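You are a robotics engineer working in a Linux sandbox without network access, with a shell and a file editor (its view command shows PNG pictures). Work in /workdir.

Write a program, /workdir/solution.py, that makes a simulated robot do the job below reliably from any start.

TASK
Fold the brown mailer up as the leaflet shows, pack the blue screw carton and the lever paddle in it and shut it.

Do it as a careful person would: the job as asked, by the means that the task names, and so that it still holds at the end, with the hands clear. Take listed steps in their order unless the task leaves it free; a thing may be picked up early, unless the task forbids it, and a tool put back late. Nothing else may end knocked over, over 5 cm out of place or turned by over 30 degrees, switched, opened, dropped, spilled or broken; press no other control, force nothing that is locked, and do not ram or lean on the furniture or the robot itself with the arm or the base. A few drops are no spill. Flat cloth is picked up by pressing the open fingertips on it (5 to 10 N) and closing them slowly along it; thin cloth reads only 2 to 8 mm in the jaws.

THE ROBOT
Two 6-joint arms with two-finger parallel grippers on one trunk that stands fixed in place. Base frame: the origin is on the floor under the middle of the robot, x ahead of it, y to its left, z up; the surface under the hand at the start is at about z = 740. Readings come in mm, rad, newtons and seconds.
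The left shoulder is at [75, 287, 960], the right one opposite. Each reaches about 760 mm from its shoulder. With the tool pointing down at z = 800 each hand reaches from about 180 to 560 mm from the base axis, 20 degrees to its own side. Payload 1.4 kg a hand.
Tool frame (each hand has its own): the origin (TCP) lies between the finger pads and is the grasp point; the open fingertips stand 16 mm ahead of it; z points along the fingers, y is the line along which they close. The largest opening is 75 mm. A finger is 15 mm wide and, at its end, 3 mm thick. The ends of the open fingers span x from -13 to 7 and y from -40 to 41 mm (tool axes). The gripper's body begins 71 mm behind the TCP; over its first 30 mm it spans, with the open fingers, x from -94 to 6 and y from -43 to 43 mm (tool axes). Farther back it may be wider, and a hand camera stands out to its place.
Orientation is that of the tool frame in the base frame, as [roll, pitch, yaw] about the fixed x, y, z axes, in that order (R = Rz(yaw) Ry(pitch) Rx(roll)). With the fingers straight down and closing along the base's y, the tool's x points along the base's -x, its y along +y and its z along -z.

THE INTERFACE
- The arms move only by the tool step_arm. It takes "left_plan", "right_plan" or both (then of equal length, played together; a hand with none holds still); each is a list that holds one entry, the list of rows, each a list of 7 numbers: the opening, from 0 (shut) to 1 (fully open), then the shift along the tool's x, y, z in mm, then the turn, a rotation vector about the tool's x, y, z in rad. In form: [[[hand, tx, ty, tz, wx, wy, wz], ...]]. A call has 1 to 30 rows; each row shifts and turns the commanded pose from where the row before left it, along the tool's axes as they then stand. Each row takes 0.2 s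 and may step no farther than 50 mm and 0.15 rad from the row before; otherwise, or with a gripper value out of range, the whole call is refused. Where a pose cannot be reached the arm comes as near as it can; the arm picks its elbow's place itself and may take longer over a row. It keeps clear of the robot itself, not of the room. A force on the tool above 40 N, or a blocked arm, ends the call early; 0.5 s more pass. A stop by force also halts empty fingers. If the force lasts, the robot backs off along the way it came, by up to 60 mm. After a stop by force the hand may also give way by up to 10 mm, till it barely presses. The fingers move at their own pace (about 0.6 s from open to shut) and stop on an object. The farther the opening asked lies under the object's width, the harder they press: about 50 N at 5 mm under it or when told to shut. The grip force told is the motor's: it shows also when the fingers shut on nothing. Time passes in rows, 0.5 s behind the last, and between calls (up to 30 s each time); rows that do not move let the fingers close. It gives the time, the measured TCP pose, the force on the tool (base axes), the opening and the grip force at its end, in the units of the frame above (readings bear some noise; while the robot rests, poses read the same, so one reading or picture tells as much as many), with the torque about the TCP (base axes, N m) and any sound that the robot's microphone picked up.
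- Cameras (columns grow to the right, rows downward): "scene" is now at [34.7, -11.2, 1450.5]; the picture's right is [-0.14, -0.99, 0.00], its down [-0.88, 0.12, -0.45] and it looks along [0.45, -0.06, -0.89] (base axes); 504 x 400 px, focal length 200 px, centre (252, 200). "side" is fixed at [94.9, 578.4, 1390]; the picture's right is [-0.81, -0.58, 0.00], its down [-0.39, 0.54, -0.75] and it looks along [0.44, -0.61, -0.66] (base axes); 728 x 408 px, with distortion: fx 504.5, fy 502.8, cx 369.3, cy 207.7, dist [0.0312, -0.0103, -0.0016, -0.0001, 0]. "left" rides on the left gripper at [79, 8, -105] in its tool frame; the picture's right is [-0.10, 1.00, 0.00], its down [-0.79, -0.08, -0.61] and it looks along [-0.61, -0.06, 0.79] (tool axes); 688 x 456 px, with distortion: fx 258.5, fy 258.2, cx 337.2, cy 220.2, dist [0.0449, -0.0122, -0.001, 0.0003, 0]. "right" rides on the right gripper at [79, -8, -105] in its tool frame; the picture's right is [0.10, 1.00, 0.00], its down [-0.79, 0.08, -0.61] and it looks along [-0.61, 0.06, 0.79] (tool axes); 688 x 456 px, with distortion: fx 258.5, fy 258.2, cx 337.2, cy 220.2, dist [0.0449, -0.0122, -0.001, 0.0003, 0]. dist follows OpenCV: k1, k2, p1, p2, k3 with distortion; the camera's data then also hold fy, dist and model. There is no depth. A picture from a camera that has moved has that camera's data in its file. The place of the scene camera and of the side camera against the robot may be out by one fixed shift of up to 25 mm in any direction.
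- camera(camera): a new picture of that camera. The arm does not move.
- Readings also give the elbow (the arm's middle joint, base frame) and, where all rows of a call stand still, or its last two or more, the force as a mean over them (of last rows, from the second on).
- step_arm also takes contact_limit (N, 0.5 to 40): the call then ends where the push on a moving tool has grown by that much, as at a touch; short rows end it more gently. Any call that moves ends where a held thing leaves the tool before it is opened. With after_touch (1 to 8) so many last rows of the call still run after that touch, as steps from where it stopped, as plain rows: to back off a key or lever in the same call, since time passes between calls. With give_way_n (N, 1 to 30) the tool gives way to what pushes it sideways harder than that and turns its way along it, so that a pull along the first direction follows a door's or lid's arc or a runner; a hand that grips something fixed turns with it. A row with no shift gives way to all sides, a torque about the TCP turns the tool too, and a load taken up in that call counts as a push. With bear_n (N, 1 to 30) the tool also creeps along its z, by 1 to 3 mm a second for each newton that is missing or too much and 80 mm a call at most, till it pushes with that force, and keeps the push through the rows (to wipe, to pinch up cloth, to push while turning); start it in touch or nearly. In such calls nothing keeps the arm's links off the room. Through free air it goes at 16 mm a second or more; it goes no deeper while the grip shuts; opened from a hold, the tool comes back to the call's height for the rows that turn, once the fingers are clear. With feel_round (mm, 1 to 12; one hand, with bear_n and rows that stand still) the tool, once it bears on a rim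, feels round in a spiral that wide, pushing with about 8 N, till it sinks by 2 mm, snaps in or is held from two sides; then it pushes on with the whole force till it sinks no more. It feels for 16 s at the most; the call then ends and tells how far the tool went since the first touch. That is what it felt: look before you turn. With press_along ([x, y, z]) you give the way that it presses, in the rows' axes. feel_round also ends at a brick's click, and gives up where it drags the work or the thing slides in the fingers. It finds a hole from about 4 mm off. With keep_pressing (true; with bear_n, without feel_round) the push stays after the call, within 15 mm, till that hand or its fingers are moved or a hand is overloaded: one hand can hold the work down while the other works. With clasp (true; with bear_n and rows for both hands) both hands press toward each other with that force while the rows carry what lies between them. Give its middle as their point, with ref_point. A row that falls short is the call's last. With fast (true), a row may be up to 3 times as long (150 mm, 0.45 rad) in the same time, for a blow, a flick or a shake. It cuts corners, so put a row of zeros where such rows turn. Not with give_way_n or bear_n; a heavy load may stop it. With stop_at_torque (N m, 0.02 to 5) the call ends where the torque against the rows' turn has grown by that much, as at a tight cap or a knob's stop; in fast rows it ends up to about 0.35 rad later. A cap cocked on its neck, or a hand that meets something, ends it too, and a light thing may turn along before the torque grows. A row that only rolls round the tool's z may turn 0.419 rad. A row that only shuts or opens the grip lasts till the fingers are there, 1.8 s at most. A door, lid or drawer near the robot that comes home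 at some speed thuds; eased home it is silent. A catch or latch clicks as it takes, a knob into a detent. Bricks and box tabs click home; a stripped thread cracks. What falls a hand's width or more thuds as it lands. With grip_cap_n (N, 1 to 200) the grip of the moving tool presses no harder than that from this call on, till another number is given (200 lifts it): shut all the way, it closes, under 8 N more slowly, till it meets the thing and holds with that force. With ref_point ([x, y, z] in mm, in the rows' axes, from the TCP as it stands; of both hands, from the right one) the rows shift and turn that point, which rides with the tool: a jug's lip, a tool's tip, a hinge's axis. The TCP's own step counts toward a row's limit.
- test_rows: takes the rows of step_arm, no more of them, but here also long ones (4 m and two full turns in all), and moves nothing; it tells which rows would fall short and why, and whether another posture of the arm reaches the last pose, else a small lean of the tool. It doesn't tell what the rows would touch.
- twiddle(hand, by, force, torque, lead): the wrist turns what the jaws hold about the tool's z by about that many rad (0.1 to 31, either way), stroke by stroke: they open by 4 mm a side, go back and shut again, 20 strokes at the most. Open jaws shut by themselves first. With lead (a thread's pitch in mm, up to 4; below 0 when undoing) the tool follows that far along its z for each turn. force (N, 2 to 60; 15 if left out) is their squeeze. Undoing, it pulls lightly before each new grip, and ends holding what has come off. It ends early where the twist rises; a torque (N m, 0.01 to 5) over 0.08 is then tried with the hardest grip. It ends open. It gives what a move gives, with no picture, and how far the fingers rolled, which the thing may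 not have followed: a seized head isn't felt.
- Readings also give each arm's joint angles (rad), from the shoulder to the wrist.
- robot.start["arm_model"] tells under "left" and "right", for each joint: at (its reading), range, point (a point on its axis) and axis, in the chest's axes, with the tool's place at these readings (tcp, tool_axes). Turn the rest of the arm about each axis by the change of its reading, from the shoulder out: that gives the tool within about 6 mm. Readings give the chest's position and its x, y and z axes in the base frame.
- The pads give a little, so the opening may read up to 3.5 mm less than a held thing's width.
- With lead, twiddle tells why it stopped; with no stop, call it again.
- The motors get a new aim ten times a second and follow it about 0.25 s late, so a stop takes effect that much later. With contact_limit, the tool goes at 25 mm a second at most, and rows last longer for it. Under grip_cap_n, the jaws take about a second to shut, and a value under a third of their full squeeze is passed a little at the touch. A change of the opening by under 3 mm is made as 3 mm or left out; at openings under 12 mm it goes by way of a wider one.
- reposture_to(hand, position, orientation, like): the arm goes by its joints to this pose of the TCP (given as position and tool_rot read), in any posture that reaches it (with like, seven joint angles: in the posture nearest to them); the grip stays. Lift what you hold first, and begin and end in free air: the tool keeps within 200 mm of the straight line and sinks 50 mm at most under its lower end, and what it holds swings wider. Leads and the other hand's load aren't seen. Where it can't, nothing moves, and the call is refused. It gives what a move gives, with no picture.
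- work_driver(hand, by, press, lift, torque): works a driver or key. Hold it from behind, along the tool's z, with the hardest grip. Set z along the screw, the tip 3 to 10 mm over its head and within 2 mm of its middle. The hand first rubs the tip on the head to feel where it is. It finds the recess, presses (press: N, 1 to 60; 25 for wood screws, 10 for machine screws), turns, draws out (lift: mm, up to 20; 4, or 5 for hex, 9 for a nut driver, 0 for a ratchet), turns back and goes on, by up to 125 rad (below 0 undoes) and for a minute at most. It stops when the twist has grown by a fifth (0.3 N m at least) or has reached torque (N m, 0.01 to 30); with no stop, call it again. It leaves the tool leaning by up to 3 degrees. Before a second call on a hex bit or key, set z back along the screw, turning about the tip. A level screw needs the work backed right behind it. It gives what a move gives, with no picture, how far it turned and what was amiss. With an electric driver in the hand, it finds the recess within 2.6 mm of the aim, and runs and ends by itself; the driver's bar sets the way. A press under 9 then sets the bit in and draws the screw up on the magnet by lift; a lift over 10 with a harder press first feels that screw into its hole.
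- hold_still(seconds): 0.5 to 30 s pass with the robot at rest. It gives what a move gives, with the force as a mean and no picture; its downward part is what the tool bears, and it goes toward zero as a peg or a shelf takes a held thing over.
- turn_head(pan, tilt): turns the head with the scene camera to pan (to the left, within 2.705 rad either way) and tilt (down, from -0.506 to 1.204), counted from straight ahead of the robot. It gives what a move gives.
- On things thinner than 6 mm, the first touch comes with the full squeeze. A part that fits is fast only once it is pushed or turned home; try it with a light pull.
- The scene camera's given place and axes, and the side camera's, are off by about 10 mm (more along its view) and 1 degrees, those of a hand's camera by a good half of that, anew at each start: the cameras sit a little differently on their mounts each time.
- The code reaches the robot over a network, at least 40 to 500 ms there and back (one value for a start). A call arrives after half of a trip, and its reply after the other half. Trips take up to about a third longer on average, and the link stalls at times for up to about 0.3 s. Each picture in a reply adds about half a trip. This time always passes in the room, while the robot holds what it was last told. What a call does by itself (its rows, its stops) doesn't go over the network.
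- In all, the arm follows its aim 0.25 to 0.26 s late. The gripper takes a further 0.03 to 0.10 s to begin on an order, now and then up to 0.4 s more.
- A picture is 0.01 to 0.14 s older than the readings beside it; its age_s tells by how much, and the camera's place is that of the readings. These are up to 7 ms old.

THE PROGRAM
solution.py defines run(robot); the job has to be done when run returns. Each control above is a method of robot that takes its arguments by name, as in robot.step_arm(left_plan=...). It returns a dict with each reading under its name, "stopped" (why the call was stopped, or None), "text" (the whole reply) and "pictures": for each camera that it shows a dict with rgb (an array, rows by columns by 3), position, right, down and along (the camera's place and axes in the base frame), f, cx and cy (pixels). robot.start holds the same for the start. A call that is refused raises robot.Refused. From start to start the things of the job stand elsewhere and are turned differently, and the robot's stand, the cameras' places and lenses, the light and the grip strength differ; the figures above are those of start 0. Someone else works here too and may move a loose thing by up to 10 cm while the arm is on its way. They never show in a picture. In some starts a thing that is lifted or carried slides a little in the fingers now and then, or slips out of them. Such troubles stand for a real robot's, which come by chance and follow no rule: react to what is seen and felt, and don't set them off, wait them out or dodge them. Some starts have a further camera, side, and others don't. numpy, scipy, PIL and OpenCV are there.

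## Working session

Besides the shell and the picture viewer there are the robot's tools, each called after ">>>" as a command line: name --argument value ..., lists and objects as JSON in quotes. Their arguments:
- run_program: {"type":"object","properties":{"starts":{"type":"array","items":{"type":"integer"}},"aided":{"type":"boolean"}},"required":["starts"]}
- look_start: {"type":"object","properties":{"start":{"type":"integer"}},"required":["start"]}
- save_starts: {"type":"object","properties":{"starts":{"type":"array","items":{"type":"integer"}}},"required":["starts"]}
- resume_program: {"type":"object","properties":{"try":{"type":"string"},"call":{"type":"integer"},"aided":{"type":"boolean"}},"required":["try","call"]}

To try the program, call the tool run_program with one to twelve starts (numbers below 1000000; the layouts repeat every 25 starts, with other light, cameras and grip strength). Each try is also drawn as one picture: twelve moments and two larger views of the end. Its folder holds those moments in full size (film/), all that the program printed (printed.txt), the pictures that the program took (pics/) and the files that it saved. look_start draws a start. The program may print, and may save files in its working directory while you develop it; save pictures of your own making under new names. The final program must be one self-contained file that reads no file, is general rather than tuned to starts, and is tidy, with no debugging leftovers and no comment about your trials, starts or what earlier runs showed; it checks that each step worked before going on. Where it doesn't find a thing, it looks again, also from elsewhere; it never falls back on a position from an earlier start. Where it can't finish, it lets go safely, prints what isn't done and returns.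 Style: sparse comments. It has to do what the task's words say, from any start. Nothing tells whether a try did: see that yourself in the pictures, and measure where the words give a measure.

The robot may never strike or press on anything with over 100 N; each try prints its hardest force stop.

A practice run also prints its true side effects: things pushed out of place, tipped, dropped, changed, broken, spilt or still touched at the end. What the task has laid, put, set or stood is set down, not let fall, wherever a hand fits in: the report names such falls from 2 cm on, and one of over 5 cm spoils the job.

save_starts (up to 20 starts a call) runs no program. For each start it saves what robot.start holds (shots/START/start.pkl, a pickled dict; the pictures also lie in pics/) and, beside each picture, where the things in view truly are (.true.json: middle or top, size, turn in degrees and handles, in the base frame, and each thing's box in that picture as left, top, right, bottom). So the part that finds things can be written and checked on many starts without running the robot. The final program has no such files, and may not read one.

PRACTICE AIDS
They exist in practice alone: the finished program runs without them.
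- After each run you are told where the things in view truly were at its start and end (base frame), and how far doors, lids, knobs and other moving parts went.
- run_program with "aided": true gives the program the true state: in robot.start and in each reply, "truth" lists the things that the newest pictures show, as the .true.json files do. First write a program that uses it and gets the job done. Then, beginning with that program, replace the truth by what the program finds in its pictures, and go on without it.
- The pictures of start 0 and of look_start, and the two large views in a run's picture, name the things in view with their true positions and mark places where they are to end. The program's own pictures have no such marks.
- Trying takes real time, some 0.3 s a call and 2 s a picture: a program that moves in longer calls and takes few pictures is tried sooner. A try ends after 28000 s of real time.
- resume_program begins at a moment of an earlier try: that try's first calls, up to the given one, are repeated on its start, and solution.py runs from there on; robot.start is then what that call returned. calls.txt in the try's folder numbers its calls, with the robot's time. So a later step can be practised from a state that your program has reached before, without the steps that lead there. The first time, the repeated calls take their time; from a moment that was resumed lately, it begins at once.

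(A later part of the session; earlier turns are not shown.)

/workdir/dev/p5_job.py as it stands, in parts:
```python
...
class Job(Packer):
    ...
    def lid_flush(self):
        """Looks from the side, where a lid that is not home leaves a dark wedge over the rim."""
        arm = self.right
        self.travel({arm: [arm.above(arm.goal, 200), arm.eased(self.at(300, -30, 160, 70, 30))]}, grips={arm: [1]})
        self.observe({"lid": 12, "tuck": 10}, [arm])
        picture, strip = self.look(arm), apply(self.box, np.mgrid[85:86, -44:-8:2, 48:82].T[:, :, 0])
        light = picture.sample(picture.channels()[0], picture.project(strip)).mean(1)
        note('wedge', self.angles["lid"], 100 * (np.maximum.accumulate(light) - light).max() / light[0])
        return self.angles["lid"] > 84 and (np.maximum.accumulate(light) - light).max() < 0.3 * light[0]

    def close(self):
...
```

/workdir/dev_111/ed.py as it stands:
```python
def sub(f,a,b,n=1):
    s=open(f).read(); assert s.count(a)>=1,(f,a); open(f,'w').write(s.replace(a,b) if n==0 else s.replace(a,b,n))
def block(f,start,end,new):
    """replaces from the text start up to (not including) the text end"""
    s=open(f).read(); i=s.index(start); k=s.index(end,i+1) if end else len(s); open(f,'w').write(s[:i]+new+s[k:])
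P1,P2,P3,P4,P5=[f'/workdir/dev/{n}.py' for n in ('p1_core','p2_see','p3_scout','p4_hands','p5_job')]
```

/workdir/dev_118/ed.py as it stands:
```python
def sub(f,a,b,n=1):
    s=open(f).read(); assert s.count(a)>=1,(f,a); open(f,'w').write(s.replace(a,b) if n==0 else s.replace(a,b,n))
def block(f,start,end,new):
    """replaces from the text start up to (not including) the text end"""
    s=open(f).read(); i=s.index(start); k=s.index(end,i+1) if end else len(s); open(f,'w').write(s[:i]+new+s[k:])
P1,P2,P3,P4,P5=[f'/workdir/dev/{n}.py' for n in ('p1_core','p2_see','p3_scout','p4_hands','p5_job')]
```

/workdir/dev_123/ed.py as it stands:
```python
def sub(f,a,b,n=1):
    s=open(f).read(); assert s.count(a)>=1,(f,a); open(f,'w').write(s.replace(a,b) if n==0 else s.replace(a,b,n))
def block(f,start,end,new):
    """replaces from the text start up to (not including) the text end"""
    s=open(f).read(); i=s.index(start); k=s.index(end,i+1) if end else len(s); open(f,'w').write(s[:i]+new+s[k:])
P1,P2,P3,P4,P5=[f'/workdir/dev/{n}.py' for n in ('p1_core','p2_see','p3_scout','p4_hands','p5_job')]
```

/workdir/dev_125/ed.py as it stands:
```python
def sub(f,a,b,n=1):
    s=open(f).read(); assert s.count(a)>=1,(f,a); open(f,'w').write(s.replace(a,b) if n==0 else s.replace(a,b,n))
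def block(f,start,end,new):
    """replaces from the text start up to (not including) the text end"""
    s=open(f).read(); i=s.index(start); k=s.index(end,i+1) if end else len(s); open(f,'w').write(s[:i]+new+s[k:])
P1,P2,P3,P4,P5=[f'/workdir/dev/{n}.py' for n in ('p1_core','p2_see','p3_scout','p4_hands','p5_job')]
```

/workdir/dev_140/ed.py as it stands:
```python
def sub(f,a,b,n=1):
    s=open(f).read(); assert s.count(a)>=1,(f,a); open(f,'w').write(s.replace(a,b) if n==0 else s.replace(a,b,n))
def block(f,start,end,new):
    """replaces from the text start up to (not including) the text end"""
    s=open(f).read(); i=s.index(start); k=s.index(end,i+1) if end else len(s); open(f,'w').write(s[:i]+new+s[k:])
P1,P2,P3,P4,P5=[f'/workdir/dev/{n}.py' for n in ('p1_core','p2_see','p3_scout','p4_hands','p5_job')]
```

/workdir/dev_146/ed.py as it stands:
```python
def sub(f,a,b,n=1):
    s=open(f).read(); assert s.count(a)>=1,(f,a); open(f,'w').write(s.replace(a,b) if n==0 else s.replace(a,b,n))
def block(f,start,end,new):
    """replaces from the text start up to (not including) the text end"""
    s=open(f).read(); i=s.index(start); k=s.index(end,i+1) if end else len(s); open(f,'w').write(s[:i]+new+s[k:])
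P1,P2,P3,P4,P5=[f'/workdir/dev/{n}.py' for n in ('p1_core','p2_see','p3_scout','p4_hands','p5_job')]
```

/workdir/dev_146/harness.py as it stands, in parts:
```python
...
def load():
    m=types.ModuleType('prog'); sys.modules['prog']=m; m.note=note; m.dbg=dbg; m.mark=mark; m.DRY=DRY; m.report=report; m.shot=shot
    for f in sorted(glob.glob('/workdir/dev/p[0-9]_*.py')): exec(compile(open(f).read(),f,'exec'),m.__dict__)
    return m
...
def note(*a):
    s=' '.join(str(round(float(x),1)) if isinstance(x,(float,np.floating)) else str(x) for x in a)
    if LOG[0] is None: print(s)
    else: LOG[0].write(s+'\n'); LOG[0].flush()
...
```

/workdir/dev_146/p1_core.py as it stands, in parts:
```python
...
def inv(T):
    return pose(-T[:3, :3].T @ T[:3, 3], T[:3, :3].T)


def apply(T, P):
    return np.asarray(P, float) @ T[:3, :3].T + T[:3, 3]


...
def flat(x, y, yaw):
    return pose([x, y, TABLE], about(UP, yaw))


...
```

```bash
cd /workdir && for f in runs/1[2-4][0-9]_*/log.txt; do a=$(grep -h "^END 8@" $f | tail -1 | cut -d' ' -f3-); b=$(grep -h "^END 9@" $f | tail -1| cut -d' ' -f3-); [ -n "$b" ] && echo "$(dirname $f | cut -c6-) L $a | R $b | after: $(sed -n '/STEP 10/,$p' $f | grep -o "[LR]fe=[0-9-]*" | tr '\n' ' ')"; done | tail -60; grep -rl "81\.[0-9] at the end" runs/*/printed.txt 2>/dev/null | head
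```

```text
122_start96 L  | R 88 82 62 92 | after: Rfe=90 Rfe=82 Rfe=90 
123_start104 L 90 84 68 87 | R 87 84 67 80 | after: Rfe=90 Rfe=84 Rfe=90 Lfe=82 Lfe=90 Lfe=92 Lfe=90 
123_start105 L 89 85 68 89 | R 86 83 68 83 | after: Rfe=90 Rfe=83 Rfe=90 Lfe=90 Lfe=92 Lfe=90 
123_start106 L 91 84 72 83 | R 88 82 65 86 | after: Rfe=90 Rfe=82 Rfe=90 Lfe=90 Lfe=92 Lfe=90 
123_start107 L 89 81 67 80 | R 87 83 66 86 | after: Rfe=90 Rfe=83 Rfe=90 Lfe=90 Lfe=98 Lfe=90 
123_start108 L 89 83 68 85 | R 86 85 62 83 | after: Rfe=90 Rfe=85 Rfe=90 Lfe=90 Lfe=96 Lfe=99 Lfe=90 
123_start109 L 91 87 70 86 | R 87 83 67 88 | after: Rfe=89 Rfe=83 Rfe=90 Lfe=84 Lfe=82 Lfe=90 Lfe=99 Lfe=90 
123_start110 L 89 84 66 85 | R 87 83 63 85 | after: Rfe=90 Rfe=83 Rfe=90 Lfe=90 
123_start111 L 90 83 70 79 | R 87 82 61 87 | after: Rfe=89 Rfe=82 Rfe=90 Lfe=90 
123_start112 L 89 84 69 89 | R 86 84 66 81 | after: Rfe=90 Rfe=84 Rfe=90 Lfe=90 
123_start113 L 92 83 66 87 | R 88 84 64 85 | after: Rfe=90 Rfe=84 Rfe=90 Lfe=90 
123_start114 L 90 84 70 81 | R 88 82 63 86 | after: Rfe=89 Rfe=82 Rfe=90 Lfe=90 Lfe=92 Lfe=90 
123_start115 L 92 84 67 86 | R 90 85 64 83 | after: Rfe=90 Rfe=85 Rfe=90 Lfe=90 
126_start137 L 92 81 72 90 | R 87 81 62 87 | after: Rfe=88 Rfe=81 Rfe=90 Lfe=90 Lfe=85 Lfe=91 Lfe=85 Lfe=90 Lfe=85 Lfe=92 Lfe=85 Lfe=91 Lfe=85 
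131_start140 L 90 84 66 87 | R 88 82 65 87 | after: Rfe=90 Rfe=82 Rfe=90 Lfe=90 
131_start143 L 91 82 73 84 | R 89 84 66 87 | after: Rfe=91 Rfe=84 Rfe=90 Lfe=75 Lfe=81 Lfe=83 Lfe=90 Lfe=92 Lfe=90 
131_start144 L 90 83 68 82 | R 87 83 66 87 | after: Rfe=90 Rfe=83 Rfe=90 Lfe=78 Lfe=90 
131_start145 L 90 83 67 84 | R 87 84 64 84 | after: Rfe=89 Rfe=84 Rfe=90 Lfe=90 Lfe=95 Lfe=99 Lfe=90 
131_start146 L 87 82 63 86 | R 88 84 66 89 | after: Rfe=89 Rfe=84 Rfe=90 Lfe=90 Lfe=97 Lfe=99 Lfe=90 
131_start147 L 89 83 70 84 | R 89 83 62 85 | after: Rfe=90 Rfe=83 Rfe=90 Lfe=90 
131_start148 L 91 82 70 85 | R 87 83 66 88 | after: Rfe=89 Rfe=83 Rfe=90 Lfe=90 Lfe=95 Lfe=90 
131_start149 L 87 81 68 84 | R 83 84 64 88 | after: Rfe=88 Rfe=84 Rfe=90 Rfe=92 Rfe=90 Lfe=90 Lfe=99 Lfe=90 
131_start150 L 86 82 62 83 | R 87 83 65 85 | after: Rfe=90 Rfe=83 Rfe=90 Lfe=90 Lfe=98 Lfe=90 
131_start151 L 91 82 71 87 | R 87 84 65 89 | after: Rfe=89 Rfe=84 Rfe=90 Lfe=86 Lfe=82 Lfe=84 Lfe=82 Lfe=90 
133_start141 L 90 83 67 82 | R 79 84 64 89 | after: Rfe=89 Rfe=84 Rfe=90 Lfe=80 Lfe=78 Lfe=90 Lfe=98 Lfe=90 
133_start142 L 91 83 66 80 | R 87 83 66 86 | after: Rfe=90 Rfe=83 Rfe=90 Lfe=90 Lfe=99 Lfe=90 
133_start149 L 88 83 66 80 | R 87 82 64 87 | after: Rfe=89 Rfe=82 Rfe=90 Lfe=87 Lfe=83 Lfe=90 Lfe=94 Lfe=99 Lfe=90 
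133_start152 L 91 82 71 85 | R 88 81 63 86 | after: Rfe=90 Rfe=81 Rfe=90 Lfe=90 
133_start153 L 90 81 69 82 | R 85 83 64 87 | after: Rfe=90 Rfe=83 Rfe=90 Lfe=90 
133_start154 L 91 82 68 89 | R 87 83 66 81 | after: Rfe=89 Rfe=83 Rfe=90 Lfe=77 Lfe=80 Lfe=90 Lfe=98 Lfe=90 
133_start155 L 86 83 66 81 | R 86 83 64 84 | after: Rfe=90 Rfe=83 Rfe=90 Lfe=84 Lfe=104 Lfe=107 Lfe=152 Lfe=171 Lfe=72 Lfe=75 Lfe=107 Lfe=159 Lfe=172 Lfe=71 Lfe=75 Lfe=79 Lfe=82 Lfe=107 Lfe=155 Lfe=171 Lfe=78 Lfe=80 Lfe=105 Lfe=156 Lfe=172 Lfe=99 Lfe=104 Lfe=147 Lfe=157 Lfe=99 
138_start150 L  | R 84 83 65 86 | after: 
139_start152 L  | R 89 83 66 88 | after: 
140_start156 L 91 83 68 86 | R 89 82 64 85 | after: Rfe=88 Rfe=82 Rfe=90 Lfe=90 
140_start157 L 89 84 66 82 | R 86 84 63 78 | after: Rfe=89 Rfe=84 Rfe=90 Lfe=90 Lfe=96 Lfe=90 
140_start158 L 88 84 67 81 | R 90 80 66 81 | after: Rfe=89 Rfe=80 Rfe=90 Lfe=90 
140_start159 L 91 83 68 85 | R 88 83 64 82 | after: Rfe=90 Rfe=83 Rfe=90 Lfe=90 Lfe=99 Lfe=90 
140_start160 L 90 81 63 84 | R 87 82 64 85 | after: Rfe=90 Rfe=82 Rfe=90 Lfe=86 Lfe=81 Lfe=90 
140_start161 L 89 82 68 88 | R 87 83 65 88 | after: Rfe=90 Rfe=83 Rfe=90 Lfe=90 
140_start162 L 90 84 70 82 | R 88 82 63 85 | after: Rfe=91 Rfe=82 Rfe=90 Lfe=90 Lfe=100 Lfe=90 
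140_start163 L 90 81 65 83 | R 84 83 66 86 | after: Rfe=89 Rfe=83 Rfe=90 Rfe=83 Rfe=90 Lfe=88 Lfe=81 Lfe=83 Lfe=81 Lfe=90 
140_start164 L 88 82 67 86 | R 87 83 66 88 | after: Rfe=89 Rfe=83 Rfe=90 Lfe=90 Lfe=98 Lfe=100 Lfe=90 
140_start165 L 89 85 68 86 | R 86 82 66 85 | after: Rfe=91 Rfe=82 Rfe=90 Lfe=90 
140_start166 L 91 81 63 86 | R 81 83 63 88 | after: Rfe=90 Rfe=83 Rfe=90 Lfe=79 Lfe=81 Lfe=90 Lfe=92 Lfe=100 Lfe=90 
140_start167 L 90 82 69 80 | R 88 82 66 82 | after: Rfe=90 Rfe=82 Rfe=90 Lfe=90 
147_start193 L 91 83 67 82 | R 89 84 66 86 | after: Rfe=90 Rfe=84 Rfe=90 Lfe=90 
147_start194 L 88 83 68 80 | R 90 82 65 87 | after: Lfe=90 Lfe=99 Lfe=90 
147_start201 L 90 79 71 84 | R 88 82 62 87 | after: Rfe=90 Rfe=82 Rfe=90 Lfe=81 Lfe=88 Lfe=79 Lfe=84 Lfe=79 Lfe=90 
147_start203 L 89 82 67 86 | R 87 83 66 86 | after: Rfe=86 Rfe=83 Rfe=89 Rfe=83 Rfe=90 Lfe=90 
```

```bash
cd /workdir && python - <<'E'
import sys,pickle,glob,re
sys.path.insert(0,'dev')
from harness import *
m=load()
for run in ('147_start194','147_start193'):
  fs=sorted(glob.glob(f'runs/{run}/obs_*.pkl'),key=lambda f:int(re.findall(r'obs_(\d+)',f)[0]))
  last=None
  print(run)
  for f in fs:
    n=int(re.findall(r'obs_(\d+)',f)[0])
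    if n<235: continue
    K=pickle.load(open(f,'rb'))[1]
    e=K.get('brown mailer right front ear'); b=K['brown mailer']
    P=m.apply(m.inv(m.flat(*b['centre'][:2],b['yaw'])),e['centre'])
    s=(e['now'],tuple(e['centre']))
    if s!=last: print(n,e['now'],e['centre'],np.round(P),'outer',K['brown mailer right outer wall']['now'],'front',K['brown mailer front wall']['now'])
    last=s
    if n>380: break
print(e)
E
```

```text
147_start194
238 -31.2 [326.0, -107.0, 770.0] [112. -74.  30.] outer 0.2 front 79.9
255 81.9 [366.0, -90.0, 774.0] [ 93. -34.  34.] outer 0.2 front 87.1
147_start193
235 -32.6 [319.0, -108.0, 770.0] [111. -74.  30.] outer 0.4 front 81.9
252 83.9 [359.0, -89.0, 774.0] [ 93. -33.  34.] outer 0.3 front 86.2
302 83.8 [356.0, -93.0, 774.0] [ 92. -35.  34.] outer 0.0 front 86.2
309 83.9 [363.0, -94.0, 772.0] [ 92. -30.  32.] outer 0.0 front 92.4
331 89.5 [359.0, -103.0, 773.0] [ 89. -33.  33.] outer 89.6 front 88.4
339 89.5 [357.0, -90.0, 773.0] [ 90. -32.  33.] outer 89.6 front 88.4
{'name': 'brown mailer right front ear', 'centre': [357.0, -90.0, 773.0], 'handles': [[377.0, -90.0, 770.0]], 'moves': 'turns', 'axis': [-0.03, 0.0, 1.0], 'pivot': [332.0, -90.0, 775.0], 'now': 89.5, 'shut_open': [90.0, 0.0]}
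```

```bash
cd /workdir && python - <<'E'
import sys,pickle,glob,re
sys.path.insert(0,'dev')
from harness import *
from PIL import Image
m=load()
for run in ('147_start194',):
  fs=sorted(glob.glob(f'runs/{run}/obs_*.pkl'),key=lambda f:int(re.findall(r'obs_(\d+)',f)[0]))
  last=None
  for f in fs:
    n=int(re.findall(r'obs_(\d+)',f)[0])
    if n<235: continue
    K=pickle.load(open(f,'rb'))[1]
    e=K.get('brown mailer right front ear'); b=K['brown mailer']
    P=m.apply(m.inv(m.flat(*b['centre'][:2],b['yaw'])),e['centre'])
    s=(e['now'],tuple(e['centre']))
    if s!=last: print(n,e['now'],e['centre'],np.round(P))
    last=s
  print('last',n)
E
ls runs/147_start194/pics | grep "right.png\|side.png" | tr '\n' ' '; cat runs/147_start194/pics/000_scene.json; cat runs/147_start193/pics/000_scene.json
```

```text
238 -31.2 [326.0, -107.0, 770.0] [112. -74.  30.]
255 81.9 [366.0, -90.0, 774.0] [ 93. -34.  34.]
last 583
000_right.png 000_side.png 030_right.png 032_right.png 034_right.png 037_right.png 039_right.png 042_right.png 044_right.png 046_right.png 049_right.png 075_right.png 449_right.png 468_right.png 485_right.png 507_right.png 608_right.png 609_right.png 620_right.png 621_right.png {"position": [34.2, -7.7, 1449.8], "right": [-0.0946, -0.9955, 0.0], "down": [-0.8901, 0.0846, -0.4478], "along": [0.4458, -0.0424, -0.8941], "f": 222.9, "cx": 252.0, "cy": 200.0, "age_s": 0.111}{"position": [41.1, -5.2, 1455.3], "right": [-0.06, -0.9982, 0.0], "down": [-0.8617, 0.0518, -0.5048], "along": [0.5039, -0.0303, -0.8632], "f": 188.5, "cx": 252.0, "cy": 200.0, "age_s": 0.052}
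```

View /workdir/runs/147_start194/film.png

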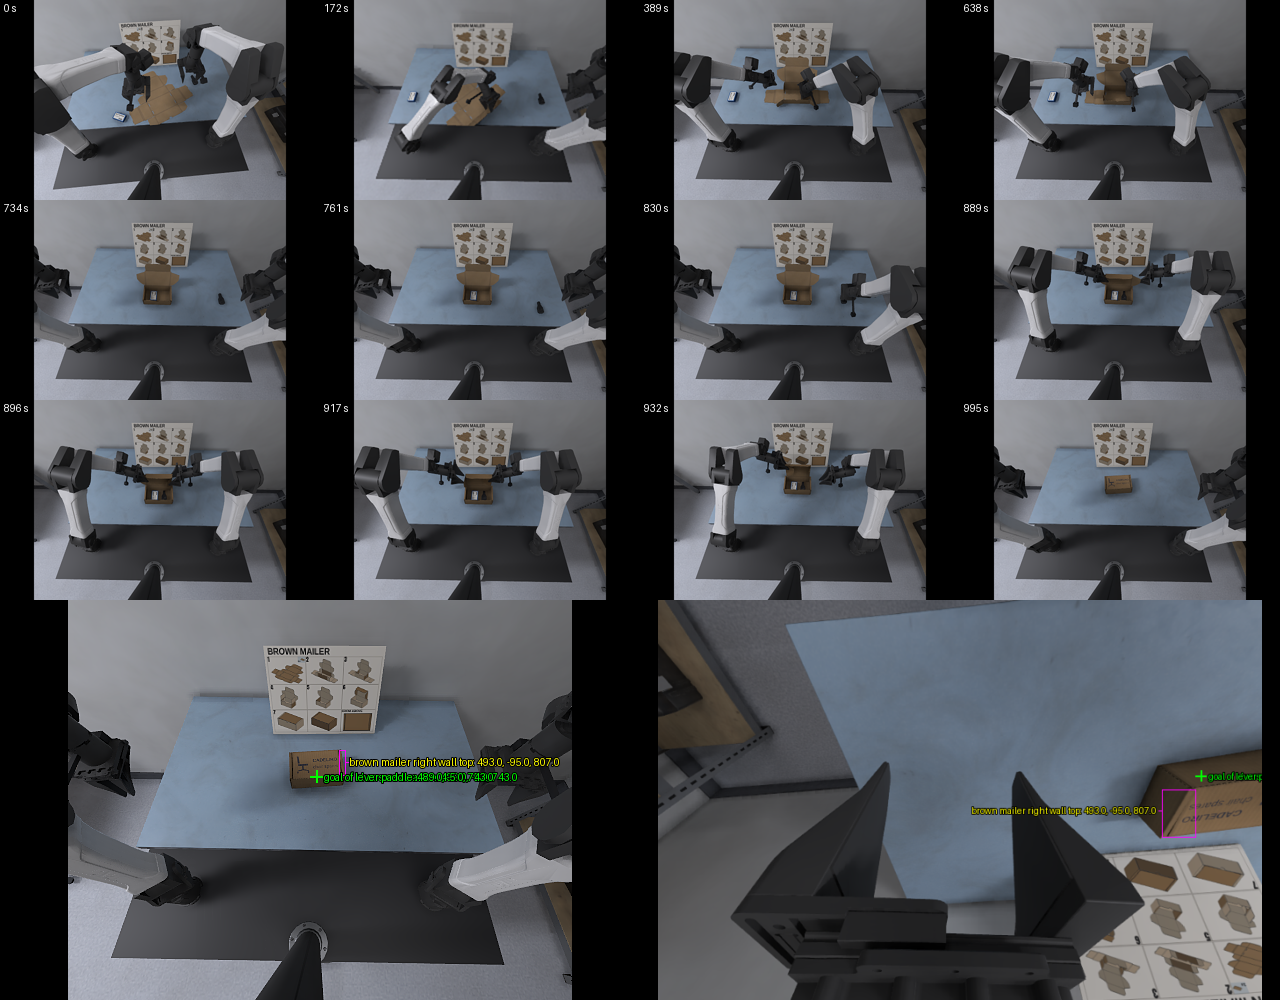

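```bash
cd /workdir/dev && python - <<'E'
from ed import *
sub(P5,'''        note('wedge', self.angles["lid"], 100 * (np.maximum.accumulate(light) - light).max() / light[0])
        return self.angles["lid"] > 84 and (np.maximum.accumulate(light) - light).max() < 0.3 * light[0]
''','''        dip = (np.maximum.accumulate(light) - light).max() / light[0]
        note('wedge', self.angles["lid"], 100 * dip)
        return self.angles["lid"] > 84 and dip < 0.3
''')
E
cd .. && python build.py && cp solution.py solution_148.py && diff solution_146.py solution.py; python -m pyflakes solution.py 2>/dev/null; python -c "import solution"
```

```text
1991 lines
1897,1898c1897,1898
<     def lid_angle(self):
<         """Measures the lid from the side, where a gap shows best."""
---
>     def lid_flush(self):
>         """Looks from the side, where a lid that is not home leaves a dark wedge over the rim."""
1902c1902,1905
<         return self.angles["lid"]
---
>         picture, strip = self.look(arm), apply(self.box, np.mgrid[85:86, -44:-8:2, 48:82].T[:, :, 0])
>         light = picture.sample(picture.channels()[0], picture.project(strip)).mean(1)
>         dip = (np.maximum.accumulate(light) - light).max() / light[0]
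>         return self.angles["lid"] > 84 and dip < 0.3
1914c1917
<         shut = self.lid_angle() > 85.5
---
>         shut = self.lid_flush()
```

>>> run_program --starts '[204,205,206,207,208,209,210,211,212,213,214,215]'

```text
start 204: the program ran to its end; ended at 892 s after 476 calls; force stops 0; side effects: none; picture: runs/148_start204/film.png
truly, at the start (base frame, mm): brown mailer middle [449.0, -25.0, 741.0], turned -133.0 degrees; blue screw carton middle [421.0, 287.0, 750.0], turned -122.0 degrees; brown mailer inside top [452.0, -28.0, 743.0], turned -133.0 degrees; lever paddle middle [425.0, -332.0, 748.0], turned -180.0 degrees; brown mailer right inner wall middle [314.0, -169.0, 741.0], turned to 0.0 degrees (shut 90.0, open 0.0); brown mailer right wall top middle [338.0, -143.0, 741.0], turned to 0.0 degrees (shut 90.0, open 0.0); brown mailer right outer wall middle [363.0, -117.0, 741.0], turned to -0.0 degrees (shut 90.0, open 0.0); brown mailer right back ear middle [434.0, -169.0, 741.0], turned to 0.0 degrees (shut 90.0, open 0.0); brown mailer right front ear middle [306.0, -49.0, 741.0], turned to -0.0 degrees (shut 90.0, open 0.0); brown mailer right lid wing middle [505.0, -223.0, 741.0], turned to 0.0 degrees (shut 90.0, open 0.0); brown mailer front wall middle [384.0, 36.0, 741.0], turned to 0.0 degrees (shut 90.0, open 0.0); brown mailer back wall middle [514.0, -86.0, 741.0], turned to -0.0 degrees (shut 90.0, open 0.0); brown mailer left front ear middle [464.0, 119.0, 741.0], turned to -0.0 degrees (shut 90.0, open 0.0); brown mailer lid middle [577.0, -146.0, 741.0], turned to -0.0 degrees (shut 90.0, open 0.0); brown mailer left outer wall middle [535.0, 67.0, 741.0], turned to -0.0 degrees (shut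 90.0, open 0.0); brown mailer tuck flap middle [638.0, -203.0, 741.0], turned to -0.0 degrees (shut 90.0, open 0.0)
truly, at the end (base frame, mm): brown mailer middle [483.0, -16.0, 741.0], turned -86.0 degrees; blue screw carton middle [482.0, 21.0, 753.0], turned -177.0 degrees; brown mailer inside top [487.0, -16.0, 743.0], turned -86.0 degrees; brown mailer right front ear middle [457.0, -108.0, 773.0], turned to 89.5 degrees (shut 90.0, open 0.0); brown mailer right wall top middle [489.0, -106.0, 807.0], turned to 88.1 degrees (shut 90.0, open 0.0); brown mailer right outer wall middle [489.0, -109.0, 774.0], turned to 89.6 degrees (shut 90.0, open 0.0)
truly, parts that move: brown mailer right inner wall turns from 90 (shut) to 0 (open) degrees: 0 at the start, 0 to 115.3 on the way, 91.2 at the end; brown mailer right wall top turns from 90 (shut) to 0 (open) degrees: 0 at the start, 0 to 90.6 on the way, 88.1 at the end; brown mailer right outer wall turns from 90 (shut) to 0 (open) degrees: -0 at the start, -0.1 to 90.4 on the way, 89.6 at the end; brown mailer right back ear turns from 90 (shut) to 0 (open) degrees: 0 at the start, -30.6 to 169.1 on the way, 89.5 at the end; brown mailer right front ear turns from 90 (shut) to 0 (open) degrees: -0 at the start, -66 to 154.1 on the way, 89.5 at the end; brown mailer right lid wing turns from 90 (shut) to 0 (open) degrees: 0 at the start, 0 to 172 on the way, 103.1 at the end; brown mailer front wall turns from 90 (shut) to 0 (open) degrees: 0 at the start, 0 to 157.4 on the way, 89.3 at the end; brown mailer back wall turns from 90 (shut) to 0 (open) degrees: -0 at the start, -0 to 147.8 on the way, 90.9 at the end
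The mailer is folded, packed and shut.

start 205: the program ran to its end; ended at 965 s after 513 calls; force stops 1, the hardest at 40 N; side effects: none; picture: runs/148_start205/film.png
truly, at the start (base frame, mm): brown mailer middle [333.0, 52.0, 741.0], turned -64.0 degrees; blue screw carton middle [319.0, 394.0, 750.0], turned 158.0 degrees; brown mailer inside top [336.0, 54.0, 743.0], turned -64.0 degrees; lever paddle middle [400.0, -252.0, 748.0], turned 44.0 degrees; brown mailer left back ear middle [361.0, 194.0, 741.0], turned to 0.0 degrees (shut 90.0, open 0.0); brown mailer right front ear middle [305.0, -90.0, 741.0], turned to -0.0 degrees (shut 90.0, open 0.0); brown mailer front wall middle [253.0, 13.0, 741.0], turned to 0.0 degrees (shut 90.0, open 0.0); brown mailer left outer wall middle [277.0, 165.0, 741.0], turned to -0.0 degrees (shut 90.0, open 0.0); brown mailer left wall top middle [261.0, 197.0, 741.0], turned to 0.0 degrees (shut 90.0, open 0.0); brown mailer left lid wing middle [444.0, 225.0, 741.0], turned to 0.0 degrees (shut 90.0, open 0.0); brown mailer right outer wall middle [388.0, -61.0, 741.0], turned to -0.0 degrees (shut 90.0, open 0.0); brown mailer left inner wall middle [246.0, 229.0, 741.0], turned to 0.0 degrees (shut 90.0, open 0.0); brown mailer back wall middle [413.0, 91.0, 741.0], turned to -0.0 degrees (shut 90.0, open 0.0); brown mailer right wall top middle [404.0, -93.0, 741.0], turned to 0.0 degrees (shut 90.0, open 0.0); brown mailer lid middle [491.0, 130.0, 741.0], turned to -0.0 degrees (shut 90.0, open 0.0); brown mailer right inner wall middle [419.0, -125.0, 741.0], turned to 0.0 degrees (shut 90.0, open 0.0)
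truly, at the end (base frame, mm): brown mailer middle [486.0, 1.0, 741.0], turned -84.0 degrees; blue screw carton middle [484.0, 32.0, 753.0], turned -173.0 degrees; brown mailer inside top [490.0, 2.0, 743.0], turned -84.0 degrees; lever paddle middle [497.0, -38.0, 751.0], turned 3.0 degrees; brown mailer left wall top middle [477.0, 91.0, 807.0], turned to 89.5 degrees (shut 90.0, open 0.0); brown mailer left front ear middle [445.0, 88.0, 773.0], turned to 89.5 degrees (shut 90.0, open 0.0); brown mailer left outer wall middle [476.0, 94.0, 774.0], turned to 89.6 degrees (shut 90.0, open 0.0); brown mailer right front ear middle [464.0, -92.0, 773.0], turned to 89.5 degrees (shut 90.0, open 0.0)
truly, parts that move: brown mailer left back ear turns from 90 (shut) to 0 (open) degrees: 0 at the start, -25.6 to 163.8 on the way, 89.5 at the end; brown mailer right front ear turns from 90 (shut) to 0 (open) degrees: -0 at the start, -60.7 to 154.3 on the way, 89.5 at the end; brown mailer front wall turns from 90 (shut) to 0 (open) degrees: 0 at the start, 0 to 157.6 on the way, 89.3 at the end; brown mailer left outer wall turns from 90 (shut) to 0 (open) degrees: -0 at the start, -0.6 to 90.7 on the way, 89.6 at the end; brown mailer left wall top turns from 90 (shut) to 0 (open) degrees: 0 at the start, -0.3 to 90.5 on the way, 89.5 at the end; brown mailer left lid wing turns from 90 (shut) to 0 (open) degrees: 0 at the start, -1 to 172 on the way, 103.2 at the end; brown mailer right outer wall turns from 90 (shut) to 0 (open) degrees: -0 at the start, -0.1 to 90.4 on the way, 89.6 at the end; brown mailer left inner wall turns from 90 (shut) to 0 (open) degrees: 0 at the start, -0.1 to 110.9 on the way, 89.8 at the end
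Trouble while trying to pack the screw carton: the hand has lost its load
The mailer is folded, packed and shut.

start 206: the program ran to its end; ended at 874 s after 500 calls; force stops 1, the hardest at 40 N; side effects: none; picture: runs/148_start206/film.png
truly, at the start (base frame, mm): brown mailer middle [440.0, 163.0, 741.0], turned 141.0 degrees; blue screw carton middle [615.0, 385.0, 750.0], turned 148.0 degrees; brown mailer inside top [437.0, 160.0, 743.0], turned 141.0 degrees; lever paddle middle [486.0, -238.0, 748.0], turned 71.0 degrees; brown mailer tuck flap middle [275.0, -38.0, 741.0], turned to -0.0 degrees (shut 90.0, open 0.0); brown mailer left lid wing middle [410.0, -41.0, 741.0], turned to 0.0 degrees (shut 90.0, open 0.0); brown mailer lid middle [328.0, 26.0, 741.0], turned to -0.0 degrees (shut 90.0, open 0.0); brown mailer left back ear middle [473.0, 22.0, 741.0], turned to 0.0 degrees (shut 90.0, open 0.0); brown mailer back wall middle [383.0, 94.0, 741.0], turned to -0.0 degrees (shut 90.0, open 0.0); brown mailer right lid wing middle [246.0, 94.0, 741.0], turned to -0.0 degrees (shut 90.0, open 0.0); brown mailer right back ear middle [295.0, 168.0, 741.0], turned to -0.0 degrees (shut 90.0, open 0.0); brown mailer left outer wall middle [537.0, 83.0, 741.0], turned to -0.0 degrees (shut 90.0, open 0.0); brown mailer left wall top middle [565.0, 60.0, 741.0], turned to 0.0 degrees (shut 90.0, open 0.0); brown mailer left inner wall middle [592.0, 38.0, 741.0], turned to 0.0 degrees (shut 90.0, open 0.0); brown mailer right inner wall middle [287.0, 288.0, 741.0], turned to -0.0 degrees (shut 90.0, open 0.0); brown mailer right front ear middle [406.0, 304.0, 741.0], turned to -0.0 degrees (shut 90.0, open 0.0)
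truly, at the end (base frame, mm): brown mailer middle [473.0, -9.0, 741.0], turned -85.0 degrees; blue screw carton middle [466.0, 26.0, 753.0], turned -176.0 degrees; brown mailer inside top [477.0, -9.0, 743.0], turned -85.0 degrees; lever paddle middle [482.0, -44.0, 751.0], turned 2.0 degrees; brown mailer right wall top middle [481.0, -99.0, 807.0], turned to 89.6 degrees (shut 90.0, open 0.0); brown mailer left wall top middle [465.0, 81.0, 807.0], turned to 89.9 degrees (shut 90.0, open 0.0); brown mailer right outer wall middle [481.0, -102.0, 774.0], turned to 89.6 degrees (shut 90.0, open 0.0); brown mailer left front ear middle [434.0, 78.0, 773.0], turned to 89.5 degrees (shut 90.0, open 0.0)
truly, parts that move: brown mailer tuck flap turns from 90 (shut) to 0 (open) degrees: -0 at the start, -0 to 127 on the way, 88.1 at the end; brown mailer left lid wing turns from 90 (shut) to 0 (open) degrees: 0 at the start, -0.9 to 172 on the way, 103.2 at the end; brown mailer lid turns from 90 (shut) to 0 (open) degrees: -0 at the start, -41.7 to 91.5 on the way, 91.5 at the end; brown mailer left back ear turns from 90 (shut) to 0 (open) degrees: 0 at the start, -32.4 to 168.6 on the way, 89.5 at the end; brown mailer back wall turns from 90 (shut) to 0 (open) degrees: -0 at the start, -0.1 to 148.1 on the way, 90.9 at the end; brown mailer right lid wing turns from 90 (shut) to 0 (open) degrees: -0 at the start, -0.5 to 172 on the way, 103.1 at the end; brown mailer right back ear turns from 90 (shut) to 0 (open) degrees: -0 at the start, -32.4 to 162.4 on the way, 89.5 at the end; brown mailer left outer wall turns from 90 (shut) to 0 (open) degrees: -0 at the start, -0.3 to 90.5 on the way, 89.6 at the end
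The mailer is folded, packed and shut.

start 207: the program ran to its end; ended at 839 s after 463 calls; force stops 0; side effects: none; picture: runs/148_start207/film.png
truly, at the start (base frame, mm): brown mailer middle [423.0, -167.0, 741.0], turned -25.0 degrees; blue screw carton middle [339.0, 257.0, 750.0], turned 139.0 degrees; brown mailer inside top [425.0, -163.0, 743.0], turned -25.0 degrees; lever paddle middle [400.0, -535.0, 748.0], turned 35.0 degrees; brown mailer left back ear middle [355.0, -39.0, 741.0], turned to 0.0 degrees (shut 90.0, open 0.0); brown mailer left inner wall middle [244.0, -84.0, 741.0], turned to -0.0 degrees (shut 90.0, open 0.0); brown mailer left lid wing middle [401.0, 38.0, 741.0], turned to 0.0 degrees (shut 90.0, open 0.0); brown mailer left wall top middle [276.0, -99.0, 741.0], turned to -0.0 degrees (shut 90.0, open 0.0); brown mailer left outer wall middle [309.0, -114.0, 741.0], turned to -0.0 degrees (shut 90.0, open 0.0); brown mailer back wall middle [461.0, -86.0, 741.0], turned to -0.0 degrees (shut 90.0, open 0.0); brown mailer lid middle [497.0, -7.0, 741.0], turned to -0.0 degrees (shut 90.0, open 0.0); brown mailer left front ear middle [282.0, -198.0, 741.0], turned to -0.0 degrees (shut 90.0, open 0.0); brown mailer tuck flap middle [532.0, 69.0, 741.0], turned to -0.0 degrees (shut 90.0, open 0.0); brown mailer front wall middle [386.0, -247.0, 741.0], turned to 0.0 degrees (shut 90.0, open 0.0); brown mailer right lid wing middle [593.0, -51.0, 741.0], turned to 0.0 degrees (shut 90.0, open 0.0); brown mailer right back ear middle [564.0, -135.0, 741.0], turned to 0.0 degrees (shut 90.0, open 0.0)
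truly, at the end (base frame, mm): brown mailer middle [489.0, -14.0, 741.0], turned -85.0 degrees; blue screw carton middle [488.0, 15.0, 753.0], turned -174.0 degrees; brown mailer inside top [493.0, -14.0, 743.0], turned -85.0 degrees; lever paddle middle [493.0, -51.0, 751.0], turned 2.0 degrees; brown mailer right front ear middle [465.0, -107.0, 773.0], turned to 89.5 degrees (shut 90.0, open 0.0); brown mailer right wall top middle [496.0, -104.0, 807.0], turned to 88.9 degrees (shut 90.0, open 0.0)
truly, parts that move: brown mailer left back ear turns from 90 (shut) to 0 (open) degrees: 0 at the start, -27.9 to 168.6 on the way, 89.5 at the end; brown mailer left inner wall turns from 90 (shut) to 0 (open) degrees: -0 at the start, -0.1 to 110.8 on the way, 89.7 at the end; brown mailer left lid wing turns from 90 (shut) to 0 (open) degrees: 0 at the start, -0.1 to 172 on the way, 103.2 at the end; brown mailer left wall top turns from 90 (shut) to 0 (open) degrees: -0 at the start, -0.2 to 99.2 on the way, 89.7 at the end; brown mailer left outer wall turns from 90 (shut) to 0 (open) degrees: -0 at the start, -0.1 to 90.5 on the way, 89.6 at the end; brown mailer back wall turns from 90 (shut) to 0 (open) degrees: -0 at the start, -0.1 to 146.9 on the way, 90.9 at the end; brown mailer lid turns from 90 (shut) to 0 (open) degrees: -0 at the start, -43.6 to 91.5 on the way, 91.5 at the end; brown mailer left front ear turns from 90 (shut) to 0 (open) degrees: -0 at the start, -67.1 to 154.6 on the way, 89.5 at the end
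The mailer is folded, packed and shut.

start 208: the program ran to its end; ended at 955 s after 483 calls; force stops 1, the hardest at 40 N; side effects: none; picture: runs/148_start208/film.png
truly, at the start (base frame, mm): brown mailer middle [426.0, -13.0, 741.0], turned -79.0 degrees; blue screw carton middle [332.0, 430.0, 750.0], turned -137.0 degrees; brown mailer inside top [430.0, -12.0, 743.0], turned -79.0 degrees; lever paddle middle [528.0, -310.0, 748.0], turned -148.0 degrees; brown mailer left front ear middle [318.0, 83.0, 741.0], turned to -0.0 degrees (shut 90.0, open 0.0); brown mailer left wall top middle [395.0, 146.0, 741.0], turned to 0.0 degrees (shut 90.0, open 0.0); brown mailer left inner wall middle [388.0, 180.0, 741.0], turned to 0.0 degrees (shut 90.0, open 0.0); brown mailer left outer wall middle [402.0, 111.0, 741.0], turned to -0.0 degrees (shut 90.0, open 0.0); brown mailer front wall middle [339.0, -30.0, 741.0], turned to 0.0 degrees (shut 90.0, open 0.0); brown mailer left back ear middle [490.0, 116.0, 741.0], turned to 0.0 degrees (shut 90.0, open 0.0); brown mailer back wall middle [513.0, 4.0, 741.0], turned to -0.0 degrees (shut 90.0, open 0.0); brown mailer left lid wing middle [579.0, 124.0, 741.0], turned to 0.0 degrees (shut 90.0, open 0.0); brown mailer right inner wall middle [463.0, -207.0, 741.0], turned to 0.0 degrees (shut 90.0, open 0.0); brown mailer right front ear middle [361.0, -143.0, 741.0], turned to -0.0 degrees (shut 90.0, open 0.0); brown mailer right wall top middle [456.0, -172.0, 741.0], turned to 0.0 degrees (shut 90.0, open 0.0); brown mailer right outer wall middle [450.0, -137.0, 741.0], turned to -0.0 degrees (shut 90.0, open 0.0)
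truly, at the end (base frame, mm): brown mailer middle [488.0, -3.0, 741.0], turned -83.0 degrees; blue screw carton middle [485.0, 28.0, 753.0], turned -175.0 degrees; brown mailer inside top [492.0, -3.0, 743.0], turned -83.0 degrees; lever paddle middle [497.0, -41.0, 751.0], turned -173.0 degrees; brown mailer right wall top middle [498.0, -93.0, 807.0], turned to 88.6 degrees (shut 90.0, open 0.0); brown mailer left wall top middle [478.0, 86.0, 807.0], turned to 89.8 degrees (shut 90.0, open 0.0)
truly, parts that move: brown mailer left front ear turns from 90 (shut) to 0 (open) degrees: -0 at the start, -69.8 to 154.7 on the way, 89.5 at the end; brown mailer left wall top turns from 90 (shut) to 0 (open) degrees: 0 at the start, -0.3 to 98.7 on the way, 89.8 at the end; brown mailer left inner wall turns from 90 (shut) to 0 (open) degrees: 0 at the start, -0.1 to 105.3 on the way, 89.6 at the end; brown mailer left outer wall turns from 90 (shut) to 0 (open) degrees: -0 at the start, -0.1 to 90.6 on the way, 89.6 at the end; brown mailer front wall turns from 90 (shut) to 0 (open) degrees: 0 at the start, 0 to 158.6 on the way, 89.3 at the end; brown mailer left back ear turns from 90 (shut) to 0 (open) degrees: 0 at the start, -29.3 to 172 on the way, 89.5 at the end; brown mailer back wall turns from 90 (shut) to 0 (open) degrees: -0 at the start, -0 to 147.5 on the way, 90.9 at the end; brown mailer left lid wing turns from 90 (shut) to 0 (open) degrees: 0 at the start, -1.3 to 172 on the way, 103.2 at the end
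The mailer is folded, packed and shut.

start 209: the program ran to its end; ended at 890 s after 509 calls; force stops 0; side effects: none; picture: runs/148_start209/film.png
truly, at the start (base frame, mm): brown mailer middle [405.0, -69.0, 741.0], turned 178.0 degrees; blue screw carton middle [424.0, 200.0, 750.0], turned -14.0 degrees; brown mailer inside top [405.0, -73.0, 743.0], turned 178.0 degrees; lever paddle middle [269.0, -423.0, 748.0], turned -164.0 degrees; brown mailer right lid wing middle [293.0, -242.0, 741.0], turned to 0.0 degrees (shut 90.0, open 0.0); brown mailer lid middle [399.0, -245.0, 741.0], turned to -0.0 degrees (shut 90.0, open 0.0); brown mailer right back ear middle [287.0, -153.0, 741.0], turned to 0.0 degrees (shut 90.0, open 0.0); brown mailer tuck flap middle [396.0, -329.0, 741.0], turned to -0.0 degrees (shut 90.0, open 0.0); brown mailer back wall middle [402.0, -158.0, 741.0], turned to -0.0 degrees (shut 90.0, open 0.0); brown mailer right outer wall middle [279.0, -65.0, 741.0], turned to -0.0 degrees (shut 90.0, open 0.0); brown mailer left lid wing middle [505.0, -249.0, 741.0], turned to 0.0 degrees (shut 90.0, open 0.0); brown mailer right wall top middle [243.0, -63.0, 741.0], turned to -0.0 degrees (shut 90.0, open 0.0); brown mailer right inner wall middle [208.0, -62.0, 741.0], turned to -0.0 degrees (shut 90.0, open 0.0); brown mailer left back ear middle [517.0, -160.0, 741.0], turned to 0.0 degrees (shut 90.0, open 0.0); brown mailer right front ear middle [293.0, 23.0, 741.0], turned to -0.0 degrees (shut 90.0, open 0.0); brown mailer left outer wall middle [531.0, -73.0, 741.0], turned to -0.0 degrees (shut 90.0, open 0.0)
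truly, at the end (base frame, mm): brown mailer middle [484.0, -10.0, 741.0], turned -88.0 degrees; blue screw carton middle [473.0, 24.0, 753.0], turned 8.0 degrees; lever paddle middle [491.0, -47.0, 751.0], turned -177.0 degrees; brown mailer right wall top middle [487.0, -100.0, 807.0], turned to 88.9 degrees (shut 90.0, open 0.0); brown mailer right front ear middle [455.0, -101.0, 773.0], turned to 89.5 degrees (shut 90.0, open 0.0); brown mailer right outer wall middle [487.0, -103.0, 774.0], turned to 89.6 degrees (shut 90.0, open 0.0)
truly, parts that move: brown mailer right lid wing turns from 90 (shut) to 0 (open) degrees: 0 at the start, -0.5 to 172 on the way, 103.1 at the end; brown mailer lid turns from 90 (shut) to 0 (open) degrees: -0 at the start, -43.2 to 91.5 on the way, 91.5 at the end; brown mailer right back ear turns from 90 (shut) to 0 (open) degrees: 0 at the start, -27.9 to 165.2 on the way, 89.5 at the end; brown mailer tuck flap turns from 90 (shut) to 0 (open) degrees: -0 at the start, -0 to 128.6 on the way, 88.1 at the end; brown mailer back wall turns from 90 (shut) to 0 (open) degrees: -0 at the start, -0 to 147 on the way, 90.9 at the end; brown mailer right outer wall turns from 90 (shut) to 0 (open) degrees: -0 at the start, -0.1 to 90.4 on the way, 89.6 at the end; brown mailer left lid wing turns from 90 (shut) to 0 (open) degrees: 0 at the start, -0.8 to 172 on the way, 103.2 at the end; brown mailer right wall top turns from 90 (shut) to 0 (open) degrees: -0 at the start, -0 to 90.5 on the way, 88.9 at the end
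Trouble while trying to move the screw carton aside: the jaws missed the screw carton
The mailer is folded, packed and shut.

start 210: the program ran to its end; ended at 1021 s after 524 calls; force stops 0; side effects: none; picture: runs/148_start210/film.png
truly, at the start (base frame, mm): brown mailer middle [544.0, -71.0, 741.0], turned 136.0 degrees; blue screw carton middle [516.0, 201.0, 750.0], turned 173.0 degrees; brown mailer inside top [541.0, -74.0, 743.0], turned 136.0 degrees; lever paddle middle [454.0, -538.0, 748.0], turned -157.0 degrees; brown mailer tuck flap middle [363.0, -258.0, 741.0], turned to -0.0 degrees (shut 90.0, open 0.0); brown mailer lid middle [421.0, -198.0, 741.0], turned to -0.0 degrees (shut 90.0, open 0.0); brown mailer right lid wing middle [345.0, -124.0, 741.0], turned to 0.0 degrees (shut 90.0, open 0.0); brown mailer left lid wing middle [497.0, -272.0, 741.0], turned to 0.0 degrees (shut 90.0, open 0.0); brown mailer back wall middle [482.0, -135.0, 741.0], turned to -0.0 degrees (shut 90.0, open 0.0); brown mailer right back ear middle [400.0, -54.0, 741.0], turned to 0.0 degrees (shut 90.0, open 0.0); brown mailer left back ear middle [566.0, -214.0, 741.0], turned to 0.0 degrees (shut 90.0, open 0.0); brown mailer right outer wall middle [454.0, 17.0, 741.0], turned to -0.0 degrees (shut 90.0, open 0.0); brown mailer right wall top middle [428.0, 42.0, 741.0], turned to 0.0 degrees (shut 90.0, open 0.0); brown mailer right inner wall middle [402.0, 66.0, 741.0], turned to 0.0 degrees (shut 90.0, open 0.0); brown mailer left outer wall middle [634.0, -159.0, 741.0], turned to -0.0 degrees (shut 90.0, open 0.0); brown mailer left wall top middle [660.0, -184.0, 741.0], turned to 0.0 degrees (shut 90.0, open 0.0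)
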